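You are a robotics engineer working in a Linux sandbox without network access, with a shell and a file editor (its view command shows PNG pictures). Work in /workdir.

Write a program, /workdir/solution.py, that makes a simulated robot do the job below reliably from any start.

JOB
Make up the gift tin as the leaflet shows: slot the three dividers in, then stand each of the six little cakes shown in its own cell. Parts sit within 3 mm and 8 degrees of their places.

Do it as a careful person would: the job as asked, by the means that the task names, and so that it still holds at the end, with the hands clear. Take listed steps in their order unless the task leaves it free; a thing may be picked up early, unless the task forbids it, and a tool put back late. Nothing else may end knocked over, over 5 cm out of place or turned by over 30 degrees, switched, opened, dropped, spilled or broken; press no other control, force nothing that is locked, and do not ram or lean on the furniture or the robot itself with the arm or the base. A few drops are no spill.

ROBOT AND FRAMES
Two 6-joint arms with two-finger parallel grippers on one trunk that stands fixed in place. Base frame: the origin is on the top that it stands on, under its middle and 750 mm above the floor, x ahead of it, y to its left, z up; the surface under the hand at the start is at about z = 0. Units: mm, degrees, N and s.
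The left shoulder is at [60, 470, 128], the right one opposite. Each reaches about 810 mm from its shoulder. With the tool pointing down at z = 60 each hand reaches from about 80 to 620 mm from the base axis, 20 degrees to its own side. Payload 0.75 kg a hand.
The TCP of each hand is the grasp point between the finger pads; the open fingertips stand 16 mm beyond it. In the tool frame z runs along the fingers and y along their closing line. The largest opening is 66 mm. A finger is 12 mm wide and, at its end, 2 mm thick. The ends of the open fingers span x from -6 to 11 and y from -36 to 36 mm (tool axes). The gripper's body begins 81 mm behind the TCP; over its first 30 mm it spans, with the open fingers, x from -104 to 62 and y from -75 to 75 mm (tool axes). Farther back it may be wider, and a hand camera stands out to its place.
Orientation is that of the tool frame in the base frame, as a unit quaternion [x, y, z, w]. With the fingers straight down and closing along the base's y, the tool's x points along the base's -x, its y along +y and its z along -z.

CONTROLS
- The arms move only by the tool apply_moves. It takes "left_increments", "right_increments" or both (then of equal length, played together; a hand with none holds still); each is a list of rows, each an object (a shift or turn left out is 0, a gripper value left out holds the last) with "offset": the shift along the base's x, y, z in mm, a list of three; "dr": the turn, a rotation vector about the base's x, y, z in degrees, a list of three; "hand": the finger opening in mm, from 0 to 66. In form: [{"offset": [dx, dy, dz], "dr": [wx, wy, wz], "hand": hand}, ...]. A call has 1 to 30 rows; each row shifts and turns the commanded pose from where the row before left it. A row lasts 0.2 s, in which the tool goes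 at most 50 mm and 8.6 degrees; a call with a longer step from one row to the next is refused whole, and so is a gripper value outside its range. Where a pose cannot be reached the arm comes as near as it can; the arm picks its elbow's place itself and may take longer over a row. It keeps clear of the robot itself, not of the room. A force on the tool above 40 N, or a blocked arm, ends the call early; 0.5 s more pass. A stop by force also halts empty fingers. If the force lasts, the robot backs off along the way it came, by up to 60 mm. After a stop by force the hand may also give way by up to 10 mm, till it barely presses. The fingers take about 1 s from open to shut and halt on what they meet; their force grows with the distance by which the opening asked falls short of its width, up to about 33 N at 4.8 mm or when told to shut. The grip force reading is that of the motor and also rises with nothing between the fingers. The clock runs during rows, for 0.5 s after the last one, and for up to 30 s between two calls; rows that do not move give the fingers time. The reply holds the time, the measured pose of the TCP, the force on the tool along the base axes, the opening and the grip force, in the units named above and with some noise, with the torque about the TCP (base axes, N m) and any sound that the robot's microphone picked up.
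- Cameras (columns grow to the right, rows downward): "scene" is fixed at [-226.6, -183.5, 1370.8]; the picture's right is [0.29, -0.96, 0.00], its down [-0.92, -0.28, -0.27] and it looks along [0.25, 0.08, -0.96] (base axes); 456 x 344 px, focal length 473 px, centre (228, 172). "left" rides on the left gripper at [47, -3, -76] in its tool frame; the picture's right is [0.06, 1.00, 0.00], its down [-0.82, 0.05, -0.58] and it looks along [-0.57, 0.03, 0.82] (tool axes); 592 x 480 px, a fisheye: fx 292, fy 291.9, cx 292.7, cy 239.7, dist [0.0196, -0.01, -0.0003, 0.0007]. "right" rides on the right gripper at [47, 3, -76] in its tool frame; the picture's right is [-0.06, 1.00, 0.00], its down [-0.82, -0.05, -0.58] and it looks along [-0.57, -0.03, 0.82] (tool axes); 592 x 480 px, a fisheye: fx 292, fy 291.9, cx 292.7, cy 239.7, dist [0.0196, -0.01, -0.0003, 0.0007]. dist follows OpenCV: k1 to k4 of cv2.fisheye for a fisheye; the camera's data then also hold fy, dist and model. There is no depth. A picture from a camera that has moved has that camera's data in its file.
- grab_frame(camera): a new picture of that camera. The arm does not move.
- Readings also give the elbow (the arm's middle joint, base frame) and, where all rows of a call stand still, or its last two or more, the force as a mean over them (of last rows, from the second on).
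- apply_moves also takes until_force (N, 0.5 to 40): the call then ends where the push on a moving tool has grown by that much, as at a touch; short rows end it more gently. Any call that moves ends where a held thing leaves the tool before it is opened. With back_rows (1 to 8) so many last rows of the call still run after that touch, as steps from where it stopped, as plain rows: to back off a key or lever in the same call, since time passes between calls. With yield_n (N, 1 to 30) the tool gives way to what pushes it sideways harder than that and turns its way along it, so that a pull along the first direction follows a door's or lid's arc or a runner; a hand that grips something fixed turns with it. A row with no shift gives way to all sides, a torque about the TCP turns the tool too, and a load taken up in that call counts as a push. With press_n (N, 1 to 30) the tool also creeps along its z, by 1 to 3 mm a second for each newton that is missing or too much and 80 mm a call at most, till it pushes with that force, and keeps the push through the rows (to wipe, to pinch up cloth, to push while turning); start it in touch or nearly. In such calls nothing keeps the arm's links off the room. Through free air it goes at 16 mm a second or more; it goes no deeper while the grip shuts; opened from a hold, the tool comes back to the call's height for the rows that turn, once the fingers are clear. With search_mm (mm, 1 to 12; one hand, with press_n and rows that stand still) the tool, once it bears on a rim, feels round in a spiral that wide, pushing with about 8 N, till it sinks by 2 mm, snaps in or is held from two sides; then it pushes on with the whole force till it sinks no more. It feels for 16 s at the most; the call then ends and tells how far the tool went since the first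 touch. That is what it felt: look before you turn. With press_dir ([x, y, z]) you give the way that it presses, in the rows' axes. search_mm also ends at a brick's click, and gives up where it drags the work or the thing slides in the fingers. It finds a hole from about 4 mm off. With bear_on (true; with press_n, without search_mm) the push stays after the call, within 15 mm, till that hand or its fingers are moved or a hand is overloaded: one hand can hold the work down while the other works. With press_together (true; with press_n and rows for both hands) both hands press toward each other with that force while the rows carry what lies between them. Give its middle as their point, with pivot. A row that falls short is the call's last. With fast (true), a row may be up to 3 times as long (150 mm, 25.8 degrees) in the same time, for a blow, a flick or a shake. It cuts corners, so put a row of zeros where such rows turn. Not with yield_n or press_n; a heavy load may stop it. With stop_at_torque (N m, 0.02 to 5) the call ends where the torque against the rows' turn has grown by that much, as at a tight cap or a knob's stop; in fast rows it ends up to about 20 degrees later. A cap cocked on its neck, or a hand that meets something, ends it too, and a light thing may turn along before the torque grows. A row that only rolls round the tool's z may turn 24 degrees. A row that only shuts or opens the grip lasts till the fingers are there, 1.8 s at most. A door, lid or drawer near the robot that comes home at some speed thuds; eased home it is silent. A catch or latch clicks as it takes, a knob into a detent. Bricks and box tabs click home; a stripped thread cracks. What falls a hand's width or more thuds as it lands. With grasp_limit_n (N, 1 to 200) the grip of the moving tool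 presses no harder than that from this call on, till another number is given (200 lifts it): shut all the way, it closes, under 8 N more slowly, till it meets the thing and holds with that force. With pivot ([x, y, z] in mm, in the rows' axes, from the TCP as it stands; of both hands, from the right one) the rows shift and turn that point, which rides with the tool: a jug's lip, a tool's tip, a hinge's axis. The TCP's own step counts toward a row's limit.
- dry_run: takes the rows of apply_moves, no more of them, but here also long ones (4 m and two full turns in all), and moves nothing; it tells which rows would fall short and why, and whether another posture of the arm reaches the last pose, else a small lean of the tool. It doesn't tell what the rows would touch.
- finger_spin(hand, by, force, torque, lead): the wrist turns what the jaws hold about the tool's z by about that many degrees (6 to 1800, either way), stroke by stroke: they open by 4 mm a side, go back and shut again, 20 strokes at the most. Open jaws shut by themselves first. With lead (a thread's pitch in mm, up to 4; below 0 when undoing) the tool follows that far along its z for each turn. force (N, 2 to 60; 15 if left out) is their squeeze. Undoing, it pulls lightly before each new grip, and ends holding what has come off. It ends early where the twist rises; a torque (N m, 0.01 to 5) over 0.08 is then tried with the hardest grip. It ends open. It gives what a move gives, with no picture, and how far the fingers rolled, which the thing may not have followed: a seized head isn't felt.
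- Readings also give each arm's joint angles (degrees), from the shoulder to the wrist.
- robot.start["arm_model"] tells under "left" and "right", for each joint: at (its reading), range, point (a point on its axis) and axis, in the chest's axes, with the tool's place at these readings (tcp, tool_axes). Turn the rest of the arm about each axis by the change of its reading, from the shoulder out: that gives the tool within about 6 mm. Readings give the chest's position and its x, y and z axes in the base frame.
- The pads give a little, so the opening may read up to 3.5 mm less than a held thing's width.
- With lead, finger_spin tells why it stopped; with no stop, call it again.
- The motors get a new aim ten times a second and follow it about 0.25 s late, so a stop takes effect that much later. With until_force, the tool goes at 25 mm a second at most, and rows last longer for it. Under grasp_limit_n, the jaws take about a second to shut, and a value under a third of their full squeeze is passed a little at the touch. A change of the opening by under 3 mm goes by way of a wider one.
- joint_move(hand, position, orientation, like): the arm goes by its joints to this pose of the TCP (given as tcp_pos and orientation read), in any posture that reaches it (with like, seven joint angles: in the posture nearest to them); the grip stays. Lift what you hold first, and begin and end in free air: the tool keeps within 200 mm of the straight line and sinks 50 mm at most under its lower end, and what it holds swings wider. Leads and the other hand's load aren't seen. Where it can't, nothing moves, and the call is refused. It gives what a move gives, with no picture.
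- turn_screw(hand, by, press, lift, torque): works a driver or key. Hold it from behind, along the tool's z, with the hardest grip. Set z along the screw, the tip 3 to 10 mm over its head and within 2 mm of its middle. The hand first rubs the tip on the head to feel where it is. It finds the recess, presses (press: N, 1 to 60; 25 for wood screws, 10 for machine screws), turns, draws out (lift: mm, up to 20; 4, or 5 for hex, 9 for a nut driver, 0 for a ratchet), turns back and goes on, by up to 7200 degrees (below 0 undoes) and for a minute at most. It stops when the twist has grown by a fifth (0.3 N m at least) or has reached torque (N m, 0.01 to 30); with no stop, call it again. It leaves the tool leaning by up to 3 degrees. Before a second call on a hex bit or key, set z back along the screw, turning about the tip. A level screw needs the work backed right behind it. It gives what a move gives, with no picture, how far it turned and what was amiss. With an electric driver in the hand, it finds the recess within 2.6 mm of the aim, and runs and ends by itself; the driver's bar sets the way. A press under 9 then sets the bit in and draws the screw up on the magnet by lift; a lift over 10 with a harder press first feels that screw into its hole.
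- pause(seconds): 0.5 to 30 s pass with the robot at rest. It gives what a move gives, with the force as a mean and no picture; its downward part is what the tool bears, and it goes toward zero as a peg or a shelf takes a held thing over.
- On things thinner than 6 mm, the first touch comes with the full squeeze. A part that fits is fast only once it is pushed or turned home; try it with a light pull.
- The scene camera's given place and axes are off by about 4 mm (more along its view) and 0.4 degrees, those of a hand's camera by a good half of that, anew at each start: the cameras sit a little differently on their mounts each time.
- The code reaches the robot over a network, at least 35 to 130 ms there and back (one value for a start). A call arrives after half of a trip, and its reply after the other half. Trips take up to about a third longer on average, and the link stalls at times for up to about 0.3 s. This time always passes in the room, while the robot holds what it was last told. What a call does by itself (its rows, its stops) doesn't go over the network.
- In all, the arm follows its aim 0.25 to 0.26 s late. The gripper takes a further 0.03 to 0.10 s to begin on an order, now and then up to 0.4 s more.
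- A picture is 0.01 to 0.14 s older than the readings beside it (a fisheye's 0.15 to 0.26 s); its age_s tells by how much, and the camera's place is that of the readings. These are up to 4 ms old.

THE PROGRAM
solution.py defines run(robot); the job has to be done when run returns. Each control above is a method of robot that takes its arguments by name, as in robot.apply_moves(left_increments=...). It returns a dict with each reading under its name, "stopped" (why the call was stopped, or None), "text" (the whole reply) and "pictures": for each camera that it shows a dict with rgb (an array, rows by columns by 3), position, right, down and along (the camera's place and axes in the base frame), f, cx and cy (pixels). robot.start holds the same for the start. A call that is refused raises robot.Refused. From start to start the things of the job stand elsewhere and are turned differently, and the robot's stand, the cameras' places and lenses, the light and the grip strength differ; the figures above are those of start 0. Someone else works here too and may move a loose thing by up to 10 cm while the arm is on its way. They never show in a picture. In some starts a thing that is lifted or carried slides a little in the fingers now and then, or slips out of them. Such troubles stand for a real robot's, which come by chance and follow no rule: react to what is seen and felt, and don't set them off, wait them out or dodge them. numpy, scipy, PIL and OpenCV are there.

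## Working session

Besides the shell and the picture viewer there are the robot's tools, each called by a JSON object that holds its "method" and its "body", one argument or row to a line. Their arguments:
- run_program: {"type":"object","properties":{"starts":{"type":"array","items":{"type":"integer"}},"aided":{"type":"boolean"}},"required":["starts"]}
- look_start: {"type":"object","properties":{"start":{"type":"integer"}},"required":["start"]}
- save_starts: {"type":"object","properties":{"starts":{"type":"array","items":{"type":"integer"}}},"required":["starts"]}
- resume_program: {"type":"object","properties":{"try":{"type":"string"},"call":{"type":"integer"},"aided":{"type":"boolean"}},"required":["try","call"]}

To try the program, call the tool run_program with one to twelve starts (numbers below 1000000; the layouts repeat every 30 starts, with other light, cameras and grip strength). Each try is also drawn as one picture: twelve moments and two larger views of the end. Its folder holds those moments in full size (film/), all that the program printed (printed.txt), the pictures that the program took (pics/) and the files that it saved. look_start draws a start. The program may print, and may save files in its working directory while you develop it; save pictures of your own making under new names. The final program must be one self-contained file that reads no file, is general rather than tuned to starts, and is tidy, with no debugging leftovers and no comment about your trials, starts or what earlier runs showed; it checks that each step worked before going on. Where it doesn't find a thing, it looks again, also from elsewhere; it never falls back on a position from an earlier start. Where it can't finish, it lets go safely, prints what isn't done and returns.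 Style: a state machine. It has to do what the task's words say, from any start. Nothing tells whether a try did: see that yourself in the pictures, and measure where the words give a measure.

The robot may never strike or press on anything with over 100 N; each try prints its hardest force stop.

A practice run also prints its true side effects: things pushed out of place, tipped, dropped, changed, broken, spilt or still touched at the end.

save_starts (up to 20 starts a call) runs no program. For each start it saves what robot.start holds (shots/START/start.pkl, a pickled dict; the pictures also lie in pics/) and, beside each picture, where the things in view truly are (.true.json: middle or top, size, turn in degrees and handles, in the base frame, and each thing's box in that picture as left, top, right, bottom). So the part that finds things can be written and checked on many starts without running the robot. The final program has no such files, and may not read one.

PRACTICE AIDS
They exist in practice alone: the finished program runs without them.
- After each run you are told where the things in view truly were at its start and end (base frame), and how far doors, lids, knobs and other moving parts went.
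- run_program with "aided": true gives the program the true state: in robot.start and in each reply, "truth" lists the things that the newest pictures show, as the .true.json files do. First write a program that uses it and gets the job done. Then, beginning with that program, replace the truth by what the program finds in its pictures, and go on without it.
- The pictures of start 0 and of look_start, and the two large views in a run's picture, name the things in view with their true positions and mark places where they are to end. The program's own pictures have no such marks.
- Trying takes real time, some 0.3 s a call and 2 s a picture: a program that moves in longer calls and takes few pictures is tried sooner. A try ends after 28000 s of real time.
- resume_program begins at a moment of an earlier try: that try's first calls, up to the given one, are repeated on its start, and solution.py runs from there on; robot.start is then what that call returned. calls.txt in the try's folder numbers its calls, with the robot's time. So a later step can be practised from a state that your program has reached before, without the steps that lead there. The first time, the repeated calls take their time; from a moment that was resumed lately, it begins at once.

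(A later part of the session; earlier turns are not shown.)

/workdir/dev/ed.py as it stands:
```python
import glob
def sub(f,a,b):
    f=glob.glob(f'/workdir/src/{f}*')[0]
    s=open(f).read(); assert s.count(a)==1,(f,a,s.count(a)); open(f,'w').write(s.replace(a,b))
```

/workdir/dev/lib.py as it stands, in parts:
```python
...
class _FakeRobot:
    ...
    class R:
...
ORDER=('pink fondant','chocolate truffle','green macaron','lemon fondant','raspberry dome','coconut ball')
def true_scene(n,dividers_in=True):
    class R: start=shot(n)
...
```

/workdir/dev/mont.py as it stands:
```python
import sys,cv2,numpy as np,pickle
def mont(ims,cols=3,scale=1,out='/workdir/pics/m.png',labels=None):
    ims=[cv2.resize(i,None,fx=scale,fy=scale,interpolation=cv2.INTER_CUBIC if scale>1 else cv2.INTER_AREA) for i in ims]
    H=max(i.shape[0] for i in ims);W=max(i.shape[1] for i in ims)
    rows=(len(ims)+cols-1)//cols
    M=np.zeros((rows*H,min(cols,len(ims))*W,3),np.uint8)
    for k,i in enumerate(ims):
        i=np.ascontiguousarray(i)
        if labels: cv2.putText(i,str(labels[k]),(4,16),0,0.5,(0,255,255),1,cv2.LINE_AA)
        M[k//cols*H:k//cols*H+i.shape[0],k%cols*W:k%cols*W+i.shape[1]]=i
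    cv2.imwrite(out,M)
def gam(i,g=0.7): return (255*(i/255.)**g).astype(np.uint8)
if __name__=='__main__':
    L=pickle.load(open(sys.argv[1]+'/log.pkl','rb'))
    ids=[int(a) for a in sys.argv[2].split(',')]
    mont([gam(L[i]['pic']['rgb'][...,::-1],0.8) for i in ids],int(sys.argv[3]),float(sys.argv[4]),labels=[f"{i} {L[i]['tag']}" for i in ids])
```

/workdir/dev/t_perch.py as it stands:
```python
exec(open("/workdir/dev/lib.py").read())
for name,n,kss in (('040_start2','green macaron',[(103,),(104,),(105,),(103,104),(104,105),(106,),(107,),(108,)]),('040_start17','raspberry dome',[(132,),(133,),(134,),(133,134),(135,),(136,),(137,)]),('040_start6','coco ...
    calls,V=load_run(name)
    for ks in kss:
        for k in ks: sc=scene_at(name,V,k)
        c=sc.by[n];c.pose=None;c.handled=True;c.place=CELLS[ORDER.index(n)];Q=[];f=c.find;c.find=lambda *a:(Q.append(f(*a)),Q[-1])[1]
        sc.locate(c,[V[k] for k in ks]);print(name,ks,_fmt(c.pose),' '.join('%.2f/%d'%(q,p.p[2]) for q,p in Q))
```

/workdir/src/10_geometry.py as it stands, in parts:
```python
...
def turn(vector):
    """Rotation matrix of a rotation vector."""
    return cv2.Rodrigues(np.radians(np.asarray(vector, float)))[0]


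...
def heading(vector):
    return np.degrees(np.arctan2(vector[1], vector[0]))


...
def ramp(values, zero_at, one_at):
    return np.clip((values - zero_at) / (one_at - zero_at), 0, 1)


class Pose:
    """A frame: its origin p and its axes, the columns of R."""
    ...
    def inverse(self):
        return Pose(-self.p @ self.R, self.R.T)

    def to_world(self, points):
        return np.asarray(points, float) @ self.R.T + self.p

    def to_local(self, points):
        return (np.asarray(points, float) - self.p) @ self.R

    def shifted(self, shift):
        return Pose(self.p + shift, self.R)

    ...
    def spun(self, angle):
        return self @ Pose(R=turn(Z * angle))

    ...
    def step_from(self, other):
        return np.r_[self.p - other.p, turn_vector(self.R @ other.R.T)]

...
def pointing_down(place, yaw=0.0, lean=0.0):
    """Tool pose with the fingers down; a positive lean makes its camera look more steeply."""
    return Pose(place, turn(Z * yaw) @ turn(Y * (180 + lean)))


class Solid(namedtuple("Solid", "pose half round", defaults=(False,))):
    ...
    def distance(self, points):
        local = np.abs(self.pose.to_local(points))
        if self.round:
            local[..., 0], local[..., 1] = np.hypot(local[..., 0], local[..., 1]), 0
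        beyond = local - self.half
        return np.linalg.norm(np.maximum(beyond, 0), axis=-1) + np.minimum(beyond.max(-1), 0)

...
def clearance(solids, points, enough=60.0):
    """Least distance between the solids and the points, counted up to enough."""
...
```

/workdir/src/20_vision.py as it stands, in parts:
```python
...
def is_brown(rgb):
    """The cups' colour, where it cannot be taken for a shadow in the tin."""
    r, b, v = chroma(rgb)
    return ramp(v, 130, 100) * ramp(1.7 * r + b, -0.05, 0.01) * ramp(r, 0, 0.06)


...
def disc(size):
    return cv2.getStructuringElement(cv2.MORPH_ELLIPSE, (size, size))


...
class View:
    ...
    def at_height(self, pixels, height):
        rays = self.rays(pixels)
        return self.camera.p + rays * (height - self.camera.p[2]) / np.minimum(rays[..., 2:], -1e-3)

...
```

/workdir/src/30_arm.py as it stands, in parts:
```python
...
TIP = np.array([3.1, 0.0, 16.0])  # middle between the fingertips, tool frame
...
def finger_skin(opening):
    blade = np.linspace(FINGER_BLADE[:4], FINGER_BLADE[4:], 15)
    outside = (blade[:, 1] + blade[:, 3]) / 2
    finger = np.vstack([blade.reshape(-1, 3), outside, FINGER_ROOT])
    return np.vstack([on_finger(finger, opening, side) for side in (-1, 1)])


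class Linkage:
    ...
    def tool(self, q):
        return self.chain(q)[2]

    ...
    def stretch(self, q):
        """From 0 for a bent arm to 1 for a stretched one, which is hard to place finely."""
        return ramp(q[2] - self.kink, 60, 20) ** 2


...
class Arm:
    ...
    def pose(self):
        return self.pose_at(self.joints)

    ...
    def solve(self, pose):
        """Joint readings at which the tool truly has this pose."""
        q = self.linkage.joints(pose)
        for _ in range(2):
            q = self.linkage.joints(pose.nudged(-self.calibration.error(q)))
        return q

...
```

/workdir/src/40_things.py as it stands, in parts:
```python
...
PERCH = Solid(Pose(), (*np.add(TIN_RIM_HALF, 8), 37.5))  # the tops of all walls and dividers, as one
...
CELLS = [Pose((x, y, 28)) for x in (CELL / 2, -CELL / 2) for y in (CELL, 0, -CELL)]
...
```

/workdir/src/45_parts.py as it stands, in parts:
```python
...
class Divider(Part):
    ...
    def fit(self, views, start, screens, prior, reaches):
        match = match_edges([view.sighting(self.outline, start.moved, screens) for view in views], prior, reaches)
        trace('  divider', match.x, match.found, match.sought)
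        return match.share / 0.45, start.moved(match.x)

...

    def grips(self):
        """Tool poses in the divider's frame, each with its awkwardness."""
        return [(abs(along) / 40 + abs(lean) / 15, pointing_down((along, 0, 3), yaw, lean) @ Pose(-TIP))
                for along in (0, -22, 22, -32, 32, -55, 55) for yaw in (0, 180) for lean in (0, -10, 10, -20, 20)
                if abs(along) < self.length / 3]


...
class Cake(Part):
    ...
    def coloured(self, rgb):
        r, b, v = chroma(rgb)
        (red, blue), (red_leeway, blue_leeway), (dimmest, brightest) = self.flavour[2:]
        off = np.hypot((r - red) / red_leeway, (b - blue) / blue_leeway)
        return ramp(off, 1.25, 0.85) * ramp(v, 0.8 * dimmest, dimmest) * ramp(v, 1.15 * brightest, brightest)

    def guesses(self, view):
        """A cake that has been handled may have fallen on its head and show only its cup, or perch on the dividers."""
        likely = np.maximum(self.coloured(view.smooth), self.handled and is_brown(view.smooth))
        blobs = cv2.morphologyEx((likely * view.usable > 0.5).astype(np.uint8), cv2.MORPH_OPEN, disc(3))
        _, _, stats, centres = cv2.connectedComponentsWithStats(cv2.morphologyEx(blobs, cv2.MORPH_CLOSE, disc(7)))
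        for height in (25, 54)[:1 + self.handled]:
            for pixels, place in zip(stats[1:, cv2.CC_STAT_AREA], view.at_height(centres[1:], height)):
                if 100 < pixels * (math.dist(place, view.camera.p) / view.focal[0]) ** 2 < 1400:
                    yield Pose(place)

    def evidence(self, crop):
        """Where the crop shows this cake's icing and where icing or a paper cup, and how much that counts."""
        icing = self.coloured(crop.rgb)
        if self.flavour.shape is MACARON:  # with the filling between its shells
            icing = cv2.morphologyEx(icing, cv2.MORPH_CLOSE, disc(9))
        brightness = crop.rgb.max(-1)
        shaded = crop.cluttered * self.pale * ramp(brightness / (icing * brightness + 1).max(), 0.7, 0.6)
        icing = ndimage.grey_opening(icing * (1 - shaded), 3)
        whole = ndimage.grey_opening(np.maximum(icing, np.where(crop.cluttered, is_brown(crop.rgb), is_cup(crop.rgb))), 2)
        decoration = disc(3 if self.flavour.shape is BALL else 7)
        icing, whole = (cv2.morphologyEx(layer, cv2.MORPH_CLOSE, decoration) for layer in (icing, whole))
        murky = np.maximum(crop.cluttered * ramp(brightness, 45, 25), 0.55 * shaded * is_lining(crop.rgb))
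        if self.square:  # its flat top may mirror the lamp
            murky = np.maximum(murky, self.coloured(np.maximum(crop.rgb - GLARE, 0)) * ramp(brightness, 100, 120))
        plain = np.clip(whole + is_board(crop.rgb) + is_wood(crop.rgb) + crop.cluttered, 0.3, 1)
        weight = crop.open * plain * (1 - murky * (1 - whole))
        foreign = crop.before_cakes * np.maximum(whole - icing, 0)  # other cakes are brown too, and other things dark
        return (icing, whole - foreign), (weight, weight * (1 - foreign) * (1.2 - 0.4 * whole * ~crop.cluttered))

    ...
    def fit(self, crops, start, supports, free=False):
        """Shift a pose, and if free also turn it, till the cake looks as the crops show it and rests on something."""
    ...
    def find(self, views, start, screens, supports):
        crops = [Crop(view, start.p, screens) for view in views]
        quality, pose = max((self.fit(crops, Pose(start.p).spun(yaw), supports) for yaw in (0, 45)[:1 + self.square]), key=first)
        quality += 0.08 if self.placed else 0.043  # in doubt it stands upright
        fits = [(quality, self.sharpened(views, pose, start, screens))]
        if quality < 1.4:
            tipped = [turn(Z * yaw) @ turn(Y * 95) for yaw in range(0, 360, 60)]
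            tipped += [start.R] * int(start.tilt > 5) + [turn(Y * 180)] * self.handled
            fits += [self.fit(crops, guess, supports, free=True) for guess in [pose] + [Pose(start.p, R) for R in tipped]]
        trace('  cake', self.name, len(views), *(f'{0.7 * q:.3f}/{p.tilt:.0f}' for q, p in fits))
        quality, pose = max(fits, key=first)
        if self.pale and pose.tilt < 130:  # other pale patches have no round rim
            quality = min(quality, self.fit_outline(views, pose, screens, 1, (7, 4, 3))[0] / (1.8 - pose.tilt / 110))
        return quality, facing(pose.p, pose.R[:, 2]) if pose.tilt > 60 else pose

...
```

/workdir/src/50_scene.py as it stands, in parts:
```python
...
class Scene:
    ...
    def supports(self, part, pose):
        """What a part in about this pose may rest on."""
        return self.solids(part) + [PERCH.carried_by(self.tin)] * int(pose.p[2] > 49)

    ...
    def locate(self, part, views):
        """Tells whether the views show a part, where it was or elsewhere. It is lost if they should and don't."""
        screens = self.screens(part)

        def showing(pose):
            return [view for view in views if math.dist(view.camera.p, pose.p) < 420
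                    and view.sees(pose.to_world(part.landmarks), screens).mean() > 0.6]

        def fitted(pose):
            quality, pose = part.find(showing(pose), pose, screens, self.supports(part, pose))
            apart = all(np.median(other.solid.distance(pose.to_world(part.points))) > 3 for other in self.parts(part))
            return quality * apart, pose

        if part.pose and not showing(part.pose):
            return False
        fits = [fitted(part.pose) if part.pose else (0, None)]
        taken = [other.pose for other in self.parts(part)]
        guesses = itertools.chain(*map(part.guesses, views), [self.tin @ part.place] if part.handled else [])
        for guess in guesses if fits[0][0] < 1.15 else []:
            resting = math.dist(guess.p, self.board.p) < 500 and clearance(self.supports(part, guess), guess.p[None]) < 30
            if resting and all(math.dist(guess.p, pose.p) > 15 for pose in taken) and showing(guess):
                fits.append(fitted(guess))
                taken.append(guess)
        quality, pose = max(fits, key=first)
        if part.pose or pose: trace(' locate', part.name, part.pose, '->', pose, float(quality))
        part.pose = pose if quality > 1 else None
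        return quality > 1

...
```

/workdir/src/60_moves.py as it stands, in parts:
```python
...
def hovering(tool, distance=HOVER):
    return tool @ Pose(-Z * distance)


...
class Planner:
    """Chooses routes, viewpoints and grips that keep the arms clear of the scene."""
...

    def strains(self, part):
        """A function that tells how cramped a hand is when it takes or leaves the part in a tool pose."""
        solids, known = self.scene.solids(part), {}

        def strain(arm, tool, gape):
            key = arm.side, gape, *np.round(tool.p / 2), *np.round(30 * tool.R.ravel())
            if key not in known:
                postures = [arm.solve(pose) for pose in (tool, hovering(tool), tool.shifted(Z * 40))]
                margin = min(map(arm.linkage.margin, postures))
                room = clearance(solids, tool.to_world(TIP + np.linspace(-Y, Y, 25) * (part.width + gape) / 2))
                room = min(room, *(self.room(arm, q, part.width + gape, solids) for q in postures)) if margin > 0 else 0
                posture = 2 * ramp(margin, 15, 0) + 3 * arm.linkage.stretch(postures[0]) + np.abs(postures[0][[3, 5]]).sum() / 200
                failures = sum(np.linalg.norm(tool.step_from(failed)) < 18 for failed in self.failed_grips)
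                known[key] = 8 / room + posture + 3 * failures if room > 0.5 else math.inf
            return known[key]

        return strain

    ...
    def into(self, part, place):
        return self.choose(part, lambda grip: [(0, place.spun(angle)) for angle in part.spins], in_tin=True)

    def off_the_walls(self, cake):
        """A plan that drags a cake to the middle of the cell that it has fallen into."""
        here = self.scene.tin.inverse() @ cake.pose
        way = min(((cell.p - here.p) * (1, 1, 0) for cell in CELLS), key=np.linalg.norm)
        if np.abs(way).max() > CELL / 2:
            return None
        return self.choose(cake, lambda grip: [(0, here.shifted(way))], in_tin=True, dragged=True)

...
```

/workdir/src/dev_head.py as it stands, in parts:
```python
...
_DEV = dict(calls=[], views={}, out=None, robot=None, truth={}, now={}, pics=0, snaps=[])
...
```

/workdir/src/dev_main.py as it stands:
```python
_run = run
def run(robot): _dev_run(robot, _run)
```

```bash
cd /workdir/dev && cat > e.py <<'E'
from ed import sub
s=open('/workdir/src/45_parts.py').read()
a=s.index('        likely = np.maximum(self.coloured(view.smooth)');b=s.index('    def evidence')
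s=s[:a]+'''        icing = self.coloured(view.smooth)
        lit = icing * (view.smooth.max(-1) > 145 * self.pale)
        searches = [(icing, 25), (np.maximum(lit, is_brown(view.smooth)), 25), (lit, 54)]
        for likely, height in searches if self.handled else searches[:1]:
            blobs = cv2.morphologyEx((likely * view.usable > 0.5).astype(np.uint8), cv2.MORPH_OPEN, disc(3))
            _, _, stats, centres = cv2.connectedComponentsWithStats(cv2.morphologyEx(blobs, cv2.MORPH_CLOSE, disc(7)))
            for pixels, place in zip(stats[1:, cv2.CC_STAT_AREA], view.at_height(centres[1:], height)):
                if 100 < pixels * (math.dist(place, view.camera.p) / view.focal[0]) ** 2 < 1400:
                    yield Pose(place)

'''+s[b:]
open('/workdir/src/45_parts.py','w').write(s)
sub('50','''            resting = math.dist(guess.p, self.board.p) < 500 and clearance(self.supports(part, guess), guess.p[None]) < 30
            if resting and all(''','''            on_table = guess.p[2] < 30 and math.dist(guess.p, self.board.p) < 500
            resting = on_table or PERCH.distance(self.tin.to_local(guess.p)) < 22
            if resting and all(''')
E
python e.py && cd .. && python dev/t_perch.py | cut -c1-130
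```

```text
040_start2 (103,) <292.2 -99.5 24.0 y0.0 t0.0> 1.29/24 1.33/24 0.04/23 1.19/54 1.23/24 0.04/27
040_start2 (104,) <287.0 -99.3 55.4 y0.1 t13.9> 1.24/55 0.04/27
040_start2 (105,) <292.3 -97.0 24.0 y-0.0 t0.0> 1.36/24 1.36/24 1.23/56 1.25/24 0.04/27
040_start2 (103, 104) <283.1 -88.3 40.4 y155.7 t32.8> 1.16/40 1.15/44 0.04/23 0.95/40 1.11/44 0.04/27
040_start2 (104, 105) <292.3 -96.9 24.0 y-0.0 t0.0> 1.35/24 1.05/41 1.17/24 0.95/39 0.04/27
040_start2 (106,) <277.6 -91.4 24.0 y-0.0 t0.0> 1.39/24 1.36/57 0.04/27
040_start2 (107,) <287.4 -101.2 60.4 y3.5 t28.7> 1.33/60 0.04/27
040_start2 (108,) None 0.04/27
040_start17 (132,) <302.3 7.0 53.5 y0.0 t0.0> 1.40/53 0.04/27
040_start17 (133,) <301.9 7.0 53.5 y-0.0 t0.0> 1.39/53 0.04/27
040_start17 (134,) <300.8 8.0 53.5 y0.0 t0.0> 1.31/28 1.42/53 0.04/27
040_start17 (133, 134) <300.9 7.8 54.0 y0.0 t0.0> 1.40/53 1.31/52 0.04/27
040_start17 (135,) <301.1 8.1 53.5 y0.0 t0.0> 1.40/53 0.04/27
040_start17 (136,) <300.2 8.2 53.5 y-0.0 t0.0> 1.39/53 0.27/28
040_start17 (137,) None 0.04/27
040_start6 (116,) <287.7 -19.9 53.3 y0.0 t0.0> 0.00/32 1.38/53 0.00/27
040_start6 (117,) <286.6 -19.0 53.4 y-0.0 t0.0> 0.15/27 0.28/31 1.32/53 0.02/32
040_start6 (118,) <285.9 -19.4 53.4 y0.0 t0.0> 0.11/62 1.35/53 0.20/30
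040_start6 (119,) <286.8 -20.1 53.4 y-0.0 t0.0> 0.08/27 0.05/27 1.37/53 0.00/27
040_start6 (120,) <286.8 -20.7 53.5 y0.0 t0.0> 0.62/31 1.40/53
040_start6 (121,) None 0.33/27 0.75/27
040_start6 (123,) <290.2 -39.1 28.0 y-0.0 t0.0> 1.45/27 1.38/53 1.37/28
040_start6 (124,) None 0.20/53 0.07/30
040_start6 (137,) <286.6 -19.3 53.4 y-0.0 t0.0> 0.21/27 1.30/53 0.11/29
040_start6 (141, 142) <286.5 -20.4 53.7 y-0.0 t0.0> 0.35/30 1.32/53 1.11/27 1.31/53
```

```bash
cd /workdir/dev && cat > e.py <<'E'
from ed import sub
sub('50','''        quality, pose = max(fits, key=first)
        if part.pose or''','''        quality, pose = max(fits, key=lambda fit: fit[0] + (fit[0] > 1 and len(showing(fit[1]))))
        if part.pose or''')
s=open('/workdir/src/45_parts.py').read()
a=s.index('    def grips(self):\n        """Tool poses in the cake')
s=s[:a]+'''    def approaches(self, leans):
        """Tool poses in the cake's frame, and by how many degrees they miss closing on its sides or on top and bottom."""
        ahead = heading(self.pose.R[:, 2 if self.pose.tilt > 5 else 0])
        for yaw, lean in itertools.product(range(0, 360, 15), leans):
            grip = self.pose.inverse() @ pointing_down(self.pose.p, ahead + yaw, lean) @ Pose(-self.HELD_AT)
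            x, y, z = np.abs(grip.R[:, 1])
            yield grip, np.degrees(np.arccos(min(max(z, max(x, y) if self.square else math.hypot(x, y)), 1)))

    def grips(self):
        """Tool poses in the cake's frame, each with its awkwardness. A soft fondant is best held by its paper cup."""
        for grip, skew in self.approaches(self.LEANS):
            endwise = abs(grip.R[2, 1])
            heights = ((0, -3.5), (20, 2)) if self.square and endwise < 0.5 else ((0, 0),)
            if skew < (20 if self.square else 35):
                for cost, height in heights:
                    yield cost + (180 - (self.pose @ grip).tilt) / 25 + skew / 5 + endwise, grip.shifted(Z * height)

    def pinches(self):
        """Grips above or beside the middle. They need less room, and are good enough to drag the cake."""
        for (grip, skew), aside, rise in itertools.product(self.approaches([0]), (0, -5, 5, -9, 9), range(0, 20, 2)):
            yield rise + abs(aside) / 3 + skew / 12, grip @ Pose((aside, 0, -rise))


'''
open('/workdir/src/45_parts.py','w').write(s)
sub('60','''            if key not in known:
                postures = [arm.solve(pose) for pose in (tool, hovering(tool), tool.shifted(Z * 40))]
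                margin = min(map(arm.linkage.margin, postures))
                room = clearance(solids, tool.to_world(TIP + np.linspace(-Y, Y, 25) * (part.width + gape) / 2))
                room = min(room, *(self.room(arm, q, part.width + gape, solids) for q in postures)) if margin > 0 else 0
                posture = 2 * ramp(margin, 15, 0) + 3 * arm.linkage.stretch(postures[0]) + np.abs(postures[0][[3, 5]]).sum() / 200
                failures = sum(np.linalg.norm(tool.step_from(failed)) < 18 for failed in self.failed_grips)
                known[key] = 8 / room + posture + 3 * failures if room > 0.5 else math.inf
            return known[key]
''','''            if key not in known:
                known[key] = self.strain(arm, tool, part.width + gape, solids)
            return known[key]
''')
sub('60','''    def strains(self, part):
        """A function that tells how cramped a hand is when it takes or leaves the part in a tool pose."""
''','''    def strain(self, arm, tool, opening, solids):
        """How cramped a hand is when it takes or leaves a part in this tool pose."""
        between_tips = TIP + np.linspace(-Y, Y, 25) * opening / 2
        room = clearance(solids, tool.to_world(np.vstack([between_tips, finger_skin(opening)])))
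        if room < 0.5:
            return math.inf
        postures = [arm.solve(pose) for pose in (tool, hovering(tool), tool.shifted(Z * 40))]
        margin = min(map(arm.linkage.margin, postures))
        room = min(room, *(self.room(arm, q, opening, solids) for q in postures)) if margin > 0 else 0
        posture = 2 * ramp(margin, 15, 0) + 3 * arm.linkage.stretch(postures[0]) + np.abs(postures[0][[3, 5]]).sum() / 200
        failures = sum(np.linalg.norm(tool.step_from(failed)) < 18 for failed in self.failed_grips)
        return 8 / room + posture + 3 * failures if room > 0.5 else math.inf

    def strains(self, part):
        """The same for one part in the present scene, as a function that remembers its answers."""
''')
E
python e.py && cd .. && cat > dev/t_corner.py <<'E'
exec(open("/workdir/dev/lib.py").read())
import io
rng=np.random.default_rng(0)
for i in range(14):
    sc=true_scene((2,5,12)[i%3]);pl=Planner(sc);n=ORDER[(1,0,2,4)[i%4]];c=sc.by[n];c.handled=True
    tilt=(0,103)[i>3];off=np.r_[rng.choice([-1,1],2)*(11.3,rng.choice([11.3,8])),0]
    c.pose=sc.tin@CELLS[i%6].shifted(off).spun(rng.uniform(0,360))@Pose(R=turn(Y*tilt))
    t=time.process_time();_DEV['out']=io.StringIO()
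    P=tilt<5 and pl.into(c,c.place) or pl.aside(c);t1=time.process_time()-t
    P=P or pl.off_the_walls(c)
    if P: T=c.pose@P.grip;print(n[:5],tilt,off[:2],'drag' if P.dragged else 'carry',P.opening,'tip z %.1f'%T.to_world(TIP)[2],'aside %.0f'%(T.to_local(c.pose.p)-TIP)[0],_DEV['out'].getvalue().split()[-1],'%.0f+%.0fs'%(t1,time.process_time()-t-t1))
    else: print(n,tilt,off,None)
E
python dev/t_corner.py
```

```text
choco 0 [11.3  8. ] drag 52 tip z 39.5 aside -0 19.25 3+10s
pink  0 [-11.3 -11.3] drag 48 tip z 41.5 aside 0 21.20 3+10s
green 0 [11.3  8. ] drag 52 tip z 39.5 aside -0 19.63 3+8s
raspb 0 [11.3  8. ] drag 39 tip z 33.5 aside 5 19.69 3+9s
choco 103 [-11.3   8. ] drag 52 tip z 39.5 aside -0 20.78 2+11s
pink  103 [-11.3  11.3] drag 48 tip z 39.5 aside -0 19.46 2+5s
green 103 [ 11.3 -11.3] drag 52 tip z 39.5 aside -0 20.77 2+7s
raspb 103 [ 11.3 -11.3] drag 52 tip z 39.5 aside -0 20.61 2+10s
choco 103 [-11.3 -11.3] drag 52 tip z 41.5 aside -0 21.39 2+7s
pink  103 [-11.3   8. ] drag 35 tip z 29.5 aside 5 18.24 2+8s
green 103 [ 11.3 -11.3] drag 52 tip z 41.5 aside 0 22.07 2+11s
raspb 103 [11.3 -8. ] drag 39 tip z 33.5 aside 5 20.85 2+7s
choco 103 [11.3  8. ] drag 52 tip z 39.5 aside 0 19.94 2+8s
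pink  103 [-11.3   8. ] drag 48 tip z 41.5 aside 0 21.80 2+14s
```

```bash
cd /workdir && wc -l src/*.py && cat dev/build.sh && cat src/45_parts.py
```

```text
   169 src/10_geometry.py
   303 src/20_vision.py
   339 src/30_arm.py
    89 src/40_things.py
   326 src/45_parts.py
   196 src/50_scene.py
   224 src/60_moves.py
   406 src/70_job.py
    20 src/dev_fault.py
    73 src/dev_head.py
     2 src/dev_main.py
     8 src/dev_recheck.py
    34 src/exp1.py
    12 src/exp2.py
    29 src/exp3.py
    31 src/exp4.py
    32 src/exp5.py
    33 src/exp6.py
  2326 total
cd /workdir; cat src/[1-9]*.py src/dev_head.py $1 src/dev_main.py > solution.py; python -c "import solution"
# ---------------------------------------------------------------- the parts

# The fingers come with one of the gapes beyond the part's width, shut with a force in N, and let go by a gape again.
# They are sure to have the part if they stay farther apart than felt. A part is set anew unless its misfit is
# under good_fit, or in the final check under fair_fit.
Handling = namedtuple("Handling", "gapes force felt release good_fit fair_fit")


class Part:
    """A loose thing with its pose, None while unknown, and its place in the tin, None if it stays out."""

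    def __init__(self, name, body, points, width):
        self.name, self.body, self.points, self.width = name, body, points, width
        self.pose = self.place = None
        self.placed = self.handled = False
        self.spins = (0, 180)  # turns about its z after which it looks the same
        self.landmarks = points  # a picture shows the part if it shows most of these

    @property
    def solid(self):
        return self.body.carried_by(self.pose)


class Divider(Part):
    """Its x runs along it and its z up."""

    handling = Handling(gapes=(26, 14), force=200, felt=0.5, release=12, good_fit=2.6, fair_fit=5)

    def __init__(self, name, length, place):
        body = Solid(Pose(), np.array([length / 2, 1.1, 13]))
        super().__init__(name, body, body.skin(14), 2)
        self.length, self.place = length, place
        self.landmarks = np.linspace((6 - length / 2, 0, 13), (length / 2 - 6, 0, 13), 12)

    def outline(self, eye):
        edges = []
        for one, two in itertools.combinations([X, Y, Z, -X, -Y, -Z], 2):
            middle, along = (one + two) * self.body.half, np.cross(one, two) * (self.body.half - 0.8)
            if one @ two == 0 and ((eye - middle) @ one) * ((eye - middle) @ two) < 0:
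                line = middle - along, middle + along, one + two
                edges.append(straight_edges([line], gold_edge, 3 if along[0] else 1.2, gap=2))
        return edges

    def guesses(self, view):
        gold = cv2.morphologyEx((is_card(view.smooth) * view.usable > 0.5).astype(np.uint8), cv2.MORPH_CLOSE, disc(5))
        for contour in cv2.findContours(gold, cv2.RETR_EXTERNAL, cv2.CHAIN_APPROX_NONE)[0]:
            flat = view.at_height(contour[:, 0], 27)[:, :2].astype(np.float32)
            middle, sides, yaw = cv2.minAreaRect(flat)
            whole = view.shows(contour + ring(3, 0, 8)[:, :2]).all()
            if whole and abs(max(sides) - self.length) < 22 and min(sides) < 40:
                yield Pose((*middle, BOARD_TOP + 13), turn(Z * (yaw + 90 * (sides[0] < sides[1]))))

    def fit(self, views, start, screens, prior, reaches):
        match = match_edges([view.sighting(self.outline, start.moved, screens) for view in views], prior, reaches)
        trace('  divider', match.x, match.found, match.sought)
        return match.share / 0.45, start.moved(match.x)

    def find(self, views, start, screens, supports):
        return self.fit(views, start, screens, spread(6, 6, 1.5, 1, 1, 4), (16, 10, 6, 4, 3))

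    def track(self, views, start, screens, supports):
        return self.fit(views, start, screens, spread(2, 3, 0.4, 0.3, 0.3, 1.5), (14, 8, 4, 3))

    def track_held(self, views, start, screens, rise):
        return self.fit(views, start, screens, spread(3, 0.4, 2.5 * rise, 0.5, 3, 0.6), (14, 8, 4, 3))

    def misfit(self, goal):
        """The farthest that an end is from its place."""
        ends = goal.to_local(self.pose.to_world(np.outer((-0.5, 0.5), X * self.length)))
        return np.linalg.norm((np.abs(ends) - X * self.length / 2) * (1, 1, 0.75), axis=1).max()

    def grips(self):
        """Tool poses in the divider's frame, each with its awkwardness."""
        return [(abs(along) / 40 + abs(lean) / 15, pointing_down((along, 0, 3), yaw, lean) @ Pose(-TIP))
                for along in (0, -22, 22, -32, 32, -55, 55) for yaw in (0, 180) for lean in (0, -10, 10, -20, 20)
                if abs(along) < self.length / 3]


def lathe(profile):
    return np.vstack([ring(radius, height - CAKE_MIDDLE) for radius, height in profile])


def cap(radius, centre, lowest):
    return [(radius * math.cos(angle), centre + radius * math.sin(angle)) for angle in np.radians(range(lowest, 91, 13))]


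def zigzag():
    """The piping on a fondant, in pixels of half a millimetre."""
    along = np.linspace(-10.3, 10.3, 300)
    curve = np.c_[-8.5 * np.sin(along * np.pi / 4.55), along]
    spots = lattice(np.arange(-9, 9.1, 0.5), np.arange(-10.5, 10.6, 0.5))
    return np.exp(-np.square(spots[:, :, None] - curve).sum(-1).min(-1) / 1.5).astype(np.float32)


CAKE_MIDDLE = 16.0  # a cake's origin, over its bottom
CAKE_BODY = Solid(Pose(), (17, 17, CAKE_MIDDLE), True)
CUP = lathe([(13.5, 0), (17, 11.5)])
BALL = lathe(cap(16, 19.2, -27))
DOME = lathe([(15.7, 11.5)] + cap(15.75, 16.3, -1))
MACARON = lathe([(16.3, 11.5), (16.3, 27), (14.5, 30), (11, 31.5)])
FONDANT = np.vstack([lathe([(8, 11.5), (8, 28.5), (6, 30.7)])[::2] + (x, y, 0) for x in (-6, 6) for y in (-6, 6)])
ZIGZAG = zigzag()
GLARE = np.float32([38, 43, 44])

# Colours are (log red/green, log blue/green): as printed on the leaflet, and as iced, with its leeway.
Flavour = namedtuple("Flavour", "shape printed colour leeway brightness")
FLAVOURS = {
    "pink fondant": Flavour(FONDANT, (0.26, 0.1), (0.29, 0.12), (0.2, 0.16), (55, 400)),
    "lemon fondant": Flavour(FONDANT, (0.05, -0.69), (0.07, -1.15), (0.2, 0.52), (45, 400)),
    "chocolate truffle": Flavour(BALL, (0.21, -0.1), (0.36, -0.22), (0.125, 0.16), (20, 125)),
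    "coconut ball": Flavour(BALL, (-0.06, -0.08), (-0.07, -0.03), (0.08, 0.06), (80, 400)),
    "green macaron": Flavour(MACARON, (-0.32, -0.66), (-0.32, -0.62), (0.17, 0.3), (45, 400)),
    "purple macaron": Flavour(MACARON, (0.2, 0.45), (0.23, 0.56), (0.2, 0.26), (45, 400)),
    "raspberry dome": Flavour(DOME, (0.86, 0.07), (1.15, 0.05), (0.62, 0.55), (35, 400)),
    "apricot dome": Flavour(DOME, (0.42, -0.7), (0.46, -0.9), (0.24, 0.46), (45, 400)),
}


class Crop:
    """The part of a view around a place, resampled in mm on a plane that faces the camera."""

    GRID = lattice(*2 * [np.linspace(-30, 30, 51)], [0])[:, :, 0]
    DIRECTIONS = ring(1, 0)[:, :2]
    REACHES = (DIRECTIONS @ GRID[..., :2].reshape(-1, 2).T).astype(np.float32)

    def __init__(self, view, place, screens):
        self.frame = facing(place, view.camera.p - place)
        self.distance = math.dist(view.camera.p, place)
        grid = self.frame.to_world(self.GRID)
        self.rgb = cv2.GaussianBlur(view.sample(view.project(grid)), (0, 0), 0.6)
        self.open = view.sees(grid, screens)
        self.cluttered = hidden(screens, view.camera.p, 2 * grid - view.camera.p)
        self.before_cakes = hidden([solid for solid in screens if solid.half is CAKE_BODY.half], view.camera.p, 2 * grid - view.camera.p)

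    def silhouette(self, points, softness):
        """How much of each spot the convex hull of the points covers."""
        local = self.frame.to_local(points)
        flat = local[:, :2] / (1 - local[:, 2:] / self.distance)
        beyond = (self.REACHES - (flat @ self.DIRECTIONS.T).max(0)[:, None].astype(np.float32)).max(0)
        return ramp(beyond, softness, -softness).reshape(self.open.shape)


class Cake(Part):
    """Its z runs from the paper cup to the top; a fondant's piped strokes run along its x."""

    handling = Handling(gapes=(18, 10, 5), force=4, felt=18, release=5, good_fit=1.8, fair_fit=2.1)
    LEANS = (0, -15, 15, -30, 25, 35, -45, -55)
    HELD_AT = TIP - Z * 4.5

    def __init__(self, name):
        self.flavour = FLAVOURS[name]
        shape = self.flavour.shape
        self.square = shape is FONDANT
        self.glossy = self.square or shape is DOME
        self.pale = math.hypot(*self.flavour.colour) < 0.1  # in the shade it looks like the tin's lining
        super().__init__(name, CAKE_BODY, np.vstack([CUP, shape]), 30 if self.square else 34)
        if not self.square:
            self.spins = range(0, 360, 15)

    def coloured(self, rgb):
        r, b, v = chroma(rgb)
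        (red, blue), (red_leeway, blue_leeway), (dimmest, brightest) = self.flavour[2:]
        off = np.hypot((r - red) / red_leeway, (b - blue) / blue_leeway)
        return ramp(off, 1.25, 0.85) * ramp(v, 0.8 * dimmest, dimmest) * ramp(v, 1.15 * brightest, brightest)

    def guesses(self, view):
        """A cake that has been handled may have fallen on its head and show only its cup, or perch on the dividers."""
        icing = self.coloured(view.smooth)
        lit = icing * (view.smooth.max(-1) > 145 * self.pale)
        searches = [(icing, 25), (np.maximum(lit, is_brown(view.smooth)), 25), (lit, 54)]
        for likely, height in searches if self.handled else searches[:1]:
            blobs = cv2.morphologyEx((likely * view.usable > 0.5).astype(np.uint8), cv2.MORPH_OPEN, disc(3))
            _, _, stats, centres = cv2.connectedComponentsWithStats(cv2.morphologyEx(blobs, cv2.MORPH_CLOSE, disc(7)))
            for pixels, place in zip(stats[1:, cv2.CC_STAT_AREA], view.at_height(centres[1:], height)):
                if 100 < pixels * (math.dist(place, view.camera.p) / view.focal[0]) ** 2 < 1400:
                    yield Pose(place)

    def evidence(self, crop):
        """Where the crop shows this cake's icing and where icing or a paper cup, and how much that counts."""
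        icing = self.coloured(crop.rgb)
        if self.flavour.shape is MACARON:  # with the filling between its shells
            icing = cv2.morphologyEx(icing, cv2.MORPH_CLOSE, disc(9))
        brightness = crop.rgb.max(-1)
        shaded = crop.cluttered * self.pale * ramp(brightness / (icing * brightness + 1).max(), 0.7, 0.6)
        icing = ndimage.grey_opening(icing * (1 - shaded), 3)
        whole = ndimage.grey_opening(np.maximum(icing, np.where(crop.cluttered, is_brown(crop.rgb), is_cup(crop.rgb))), 2)
        decoration = disc(3 if self.flavour.shape is BALL else 7)
        icing, whole = (cv2.morphologyEx(layer, cv2.MORPH_CLOSE, decoration) for layer in (icing, whole))
        murky = np.maximum(crop.cluttered * ramp(brightness, 45, 25), 0.55 * shaded * is_lining(crop.rgb))
        if self.square:  # its flat top may mirror the lamp
            murky = np.maximum(murky, self.coloured(np.maximum(crop.rgb - GLARE, 0)) * ramp(brightness, 100, 120))
        plain = np.clip(whole + is_board(crop.rgb) + is_wood(crop.rgb) + crop.cluttered, 0.3, 1)
        weight = crop.open * plain * (1 - murky * (1 - whole))
        foreign = crop.before_cakes * np.maximum(whole - icing, 0)  # other cakes are brown too, and other things dark
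        return (icing, whole - foreign), (weight, weight * (1 - foreign) * (1.2 - 0.4 * whole * ~crop.cluttered))

    def draw(self, crop, pose, softness):
        """The evidence that the cake would give in this pose."""
        icing, cup = (crop.silhouette(pose.to_world(points), softness) for points in (self.flavour.shape, CUP))
        from_above = crop.frame.R[:, 2] @ pose.R[:, 2] > 0
        return np.array([icing if from_above else icing * (1 - cup), np.minimum(icing + cup, 1)])

    def fit(self, crops, start, supports, free=False):
        """Shift a pose, and if free also turn it, till the cake looks as the crops show it and rests on something."""
        seen, weights = np.swapaxes([self.evidence(crop) for crop in crops], 0, 1)
        steps = np.eye(6)[[True, True, True, free, free, self.square]]
        feet = self.points if free or start.tilt > 1 else -CAKE_MIDDLE * Z[None]

        def misses(x, softness):
            pose = start.moved(x @ steps)
            miss = (np.array([self.draw(crop, pose, softness) for crop in crops]) - seen) * weights
            return np.r_[miss.ravel(), x / 12, 5 * clearance(supports, pose.to_world(feet)) if supports else x / 2]

        x = np.zeros(len(steps))
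        for softness in (5, 4, 4, 3, 3, 2, 2, 1.5, 1.5):
            miss = misses(x, softness)
            slopes = np.array([misses(x + step, softness) - miss for step in np.eye(len(x)) / 10]) * 10
            x -= np.linalg.solve(slopes @ slopes.T, slopes @ miss)
        pose = start.moved(x @ steps)
        drawn = np.array([self.draw(crop, pose, 1.5) * crop.open for crop in crops])
        iced, whole = (drawn * seen).sum((0, 2, 3)) / (drawn.sum((0, 2, 3)) + 10)
        agreement = 1 - np.square(misses(x, 1.5)).sum() / (drawn.sum() + 1)
        return agreement * min(max(2 * iced, 3 * whole * self.handled), 1) / 0.7, pose

    def icing_edge(self, inside, outside):
        """Glossy icing loses its colour at the rim, but still stands out against the cup."""
        darker = brighter(outside, inside)
        return np.maximum(self.coloured(inside) * np.maximum(1 - self.coloured(outside), darker),
                          darker * is_cup(outside) * self.glossy)

    def outline(self, eye):
        points = self.flavour.shape
        local = facing(eye, -eye).to_local(points)
        hull = points[cv2.convexHull(np.float32(local[:, :2] / local[:, 2:]), returnPoints=False)[:, 0]]
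        return [straight_edges(zip(hull, np.roll(hull, 1, 0), hull), self.icing_edge, 1)]

    def fit_outline(self, views, start, screens, rise, reaches):
        """Fit the rim of the icing. The cake may be off in height by about rise, and squeezed out of shape."""
        def place(x):
            return start.shifted(x[:3]).spun(x[3])

        def squeezed(x):
            return place(x) @ Pose(R=np.diag(1 + np.r_[x[4:], 0] / 100))

        prior = spread(2, 2, rise, 3, 5, 5) if self.square else spread(2, 2, rise, 0.01, 3, 3)
        match = match_edges([view.sighting(self.outline, squeezed, screens) for view in views], prior, reaches)
        trace('  outline', match.x, match.found, match.sought)
        return match.share / 0.3, place(match.x)

    def sharpened(self, views, pose, expected, screens):
        """Improve an upright pose by the rim of the icing, which is also sought where the cake was expected."""
        if pose.tilt > 1:
            return pose
        pose = self.turned_to_piping(views, pose) if self.square else pose
        starts = pose, Pose((*expected.p[:2], pose.p[2]), pose.R)
        return max((1.4, pose), *(self.fit_outline(views, start, screens, 0.2, (7, 4, 3)) for start in starts), key=first)[1]

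    def find(self, views, start, screens, supports):
        crops = [Crop(view, start.p, screens) for view in views]
        quality, pose = max((self.fit(crops, Pose(start.p).spun(yaw), supports) for yaw in (0, 45)[:1 + self.square]), key=first)
        quality += 0.08 if self.placed else 0.043  # in doubt it stands upright
        fits = [(quality, self.sharpened(views, pose, start, screens))]
        if quality < 1.4:
            tipped = [turn(Z * yaw) @ turn(Y * 95) for yaw in range(0, 360, 60)]
            tipped += [start.R] * int(start.tilt > 5) + [turn(Y * 180)] * self.handled
            fits += [self.fit(crops, guess, supports, free=True) for guess in [pose] + [Pose(start.p, R) for R in tipped]]
        trace('  cake', self.name, len(views), *(f'{0.7 * q:.3f}/{p.tilt:.0f}' for q, p in fits))
        quality, pose = max(fits, key=first)
        if self.pale and pose.tilt < 130:  # other pale patches have no round rim
            quality = min(quality, self.fit_outline(views, pose, screens, 1, (7, 4, 3))[0] / (1.8 - pose.tilt / 110))
        return quality, facing(pose.p, pose.R[:, 2]) if pose.tilt > 60 else pose

    def track(self, views, start, screens, supports):
        quality, pose = self.fit([Crop(view, start.p, screens) for view in views], start, supports)
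        sight = start.p - views[0].camera.p
        if angle_between(sight, -Z) > 56:  # a low view tells little of the distance
            across = unit(np.cross(sight, Z))
            return quality / 0.8, start.shifted(across * (across @ (pose.p - start.p)))
        pose = self.sharpened(views, Pose(pose.p, start.R), start, screens)
        return quality / (0.8 if start.tilt > 5 else 1), pose

    def track_held(self, views, start, screens, rise):
        return self.fit_outline(views, start, screens, rise, (16, 8, 4, 3))

    def turned_to_piping(self, views, pose):
        """Turn a fondant's pose to match its piping, which the fingers may have squeezed."""
        top = lattice(*2 * [np.arange(-15, 15.1, 0.5)], [14.5])[:, :, 0]

        def likeness(option):
            yaw, width = option
            faces = (view.sample(view.project(pose.spun(yaw).to_world(top * (1, width, 1))))[..., 1] for view in views)
            return sum(np.abs(cv2.matchTemplate(face, ZIGZAG, cv2.TM_CCOEFF_NORMED)).max() ** 2 for face in faces)

        widths = (0.82, 0.88, 0.94, 1, 1.06) if self.handled else (1,)
        rough, _ = max(itertools.product(range(-90, 90, 6), widths), key=likeness)
        return pose.spun(max(itertools.product(range(rough - 4, rough + 5), widths), key=likeness)[0])

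    def misfit(self, goal):
        """The distance from its place, or the like for a turn: 8 degrees count as 3 mm."""
        off = goal.inverse() @ self.pose
        twist = wrap(heading(off.R[:, 0]), 180) * self.square
        return max(np.linalg.norm(off.p), math.hypot(twist, off.tilt) * 3 / 8)

    def approaches(self, leans):
        """Tool poses in the cake's frame, and by how many degrees they miss closing on its sides or on top and bottom."""
        ahead = heading(self.pose.R[:, 2 if self.pose.tilt > 5 else 0])
        for yaw, lean in itertools.product(range(0, 360, 15), leans):
            grip = self.pose.inverse() @ pointing_down(self.pose.p, ahead + yaw, lean) @ Pose(-self.HELD_AT)
            x, y, z = np.abs(grip.R[:, 1])
            yield grip, np.degrees(np.arccos(min(max(z, max(x, y) if self.square else math.hypot(x, y)), 1)))

    def grips(self):
        """Tool poses in the cake's frame, each with its awkwardness. A soft fondant is best held by its paper cup."""
        for grip, skew in self.approaches(self.LEANS):
            endwise = abs(grip.R[2, 1])
            heights = ((0, -3.5), (20, 2)) if self.square and endwise < 0.5 else ((0, 0),)
            if skew < (20 if self.square else 35):
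                for cost, height in heights:
                    yield cost + (180 - (self.pose @ grip).tilt) / 25 + skew / 5 + endwise, grip.shifted(Z * height)

    def pinches(self):
        """Grips above or beside the middle. They need less room, and are good enough to drag the cake."""
        for (grip, skew), aside, rise in itertools.product(self.approaches([0]), (0, -5, 5, -9, 9), range(0, 20, 2)):
            yield rise + abs(aside) / 3 + skew / 12, grip @ Pose((aside, 0, -rise))
```

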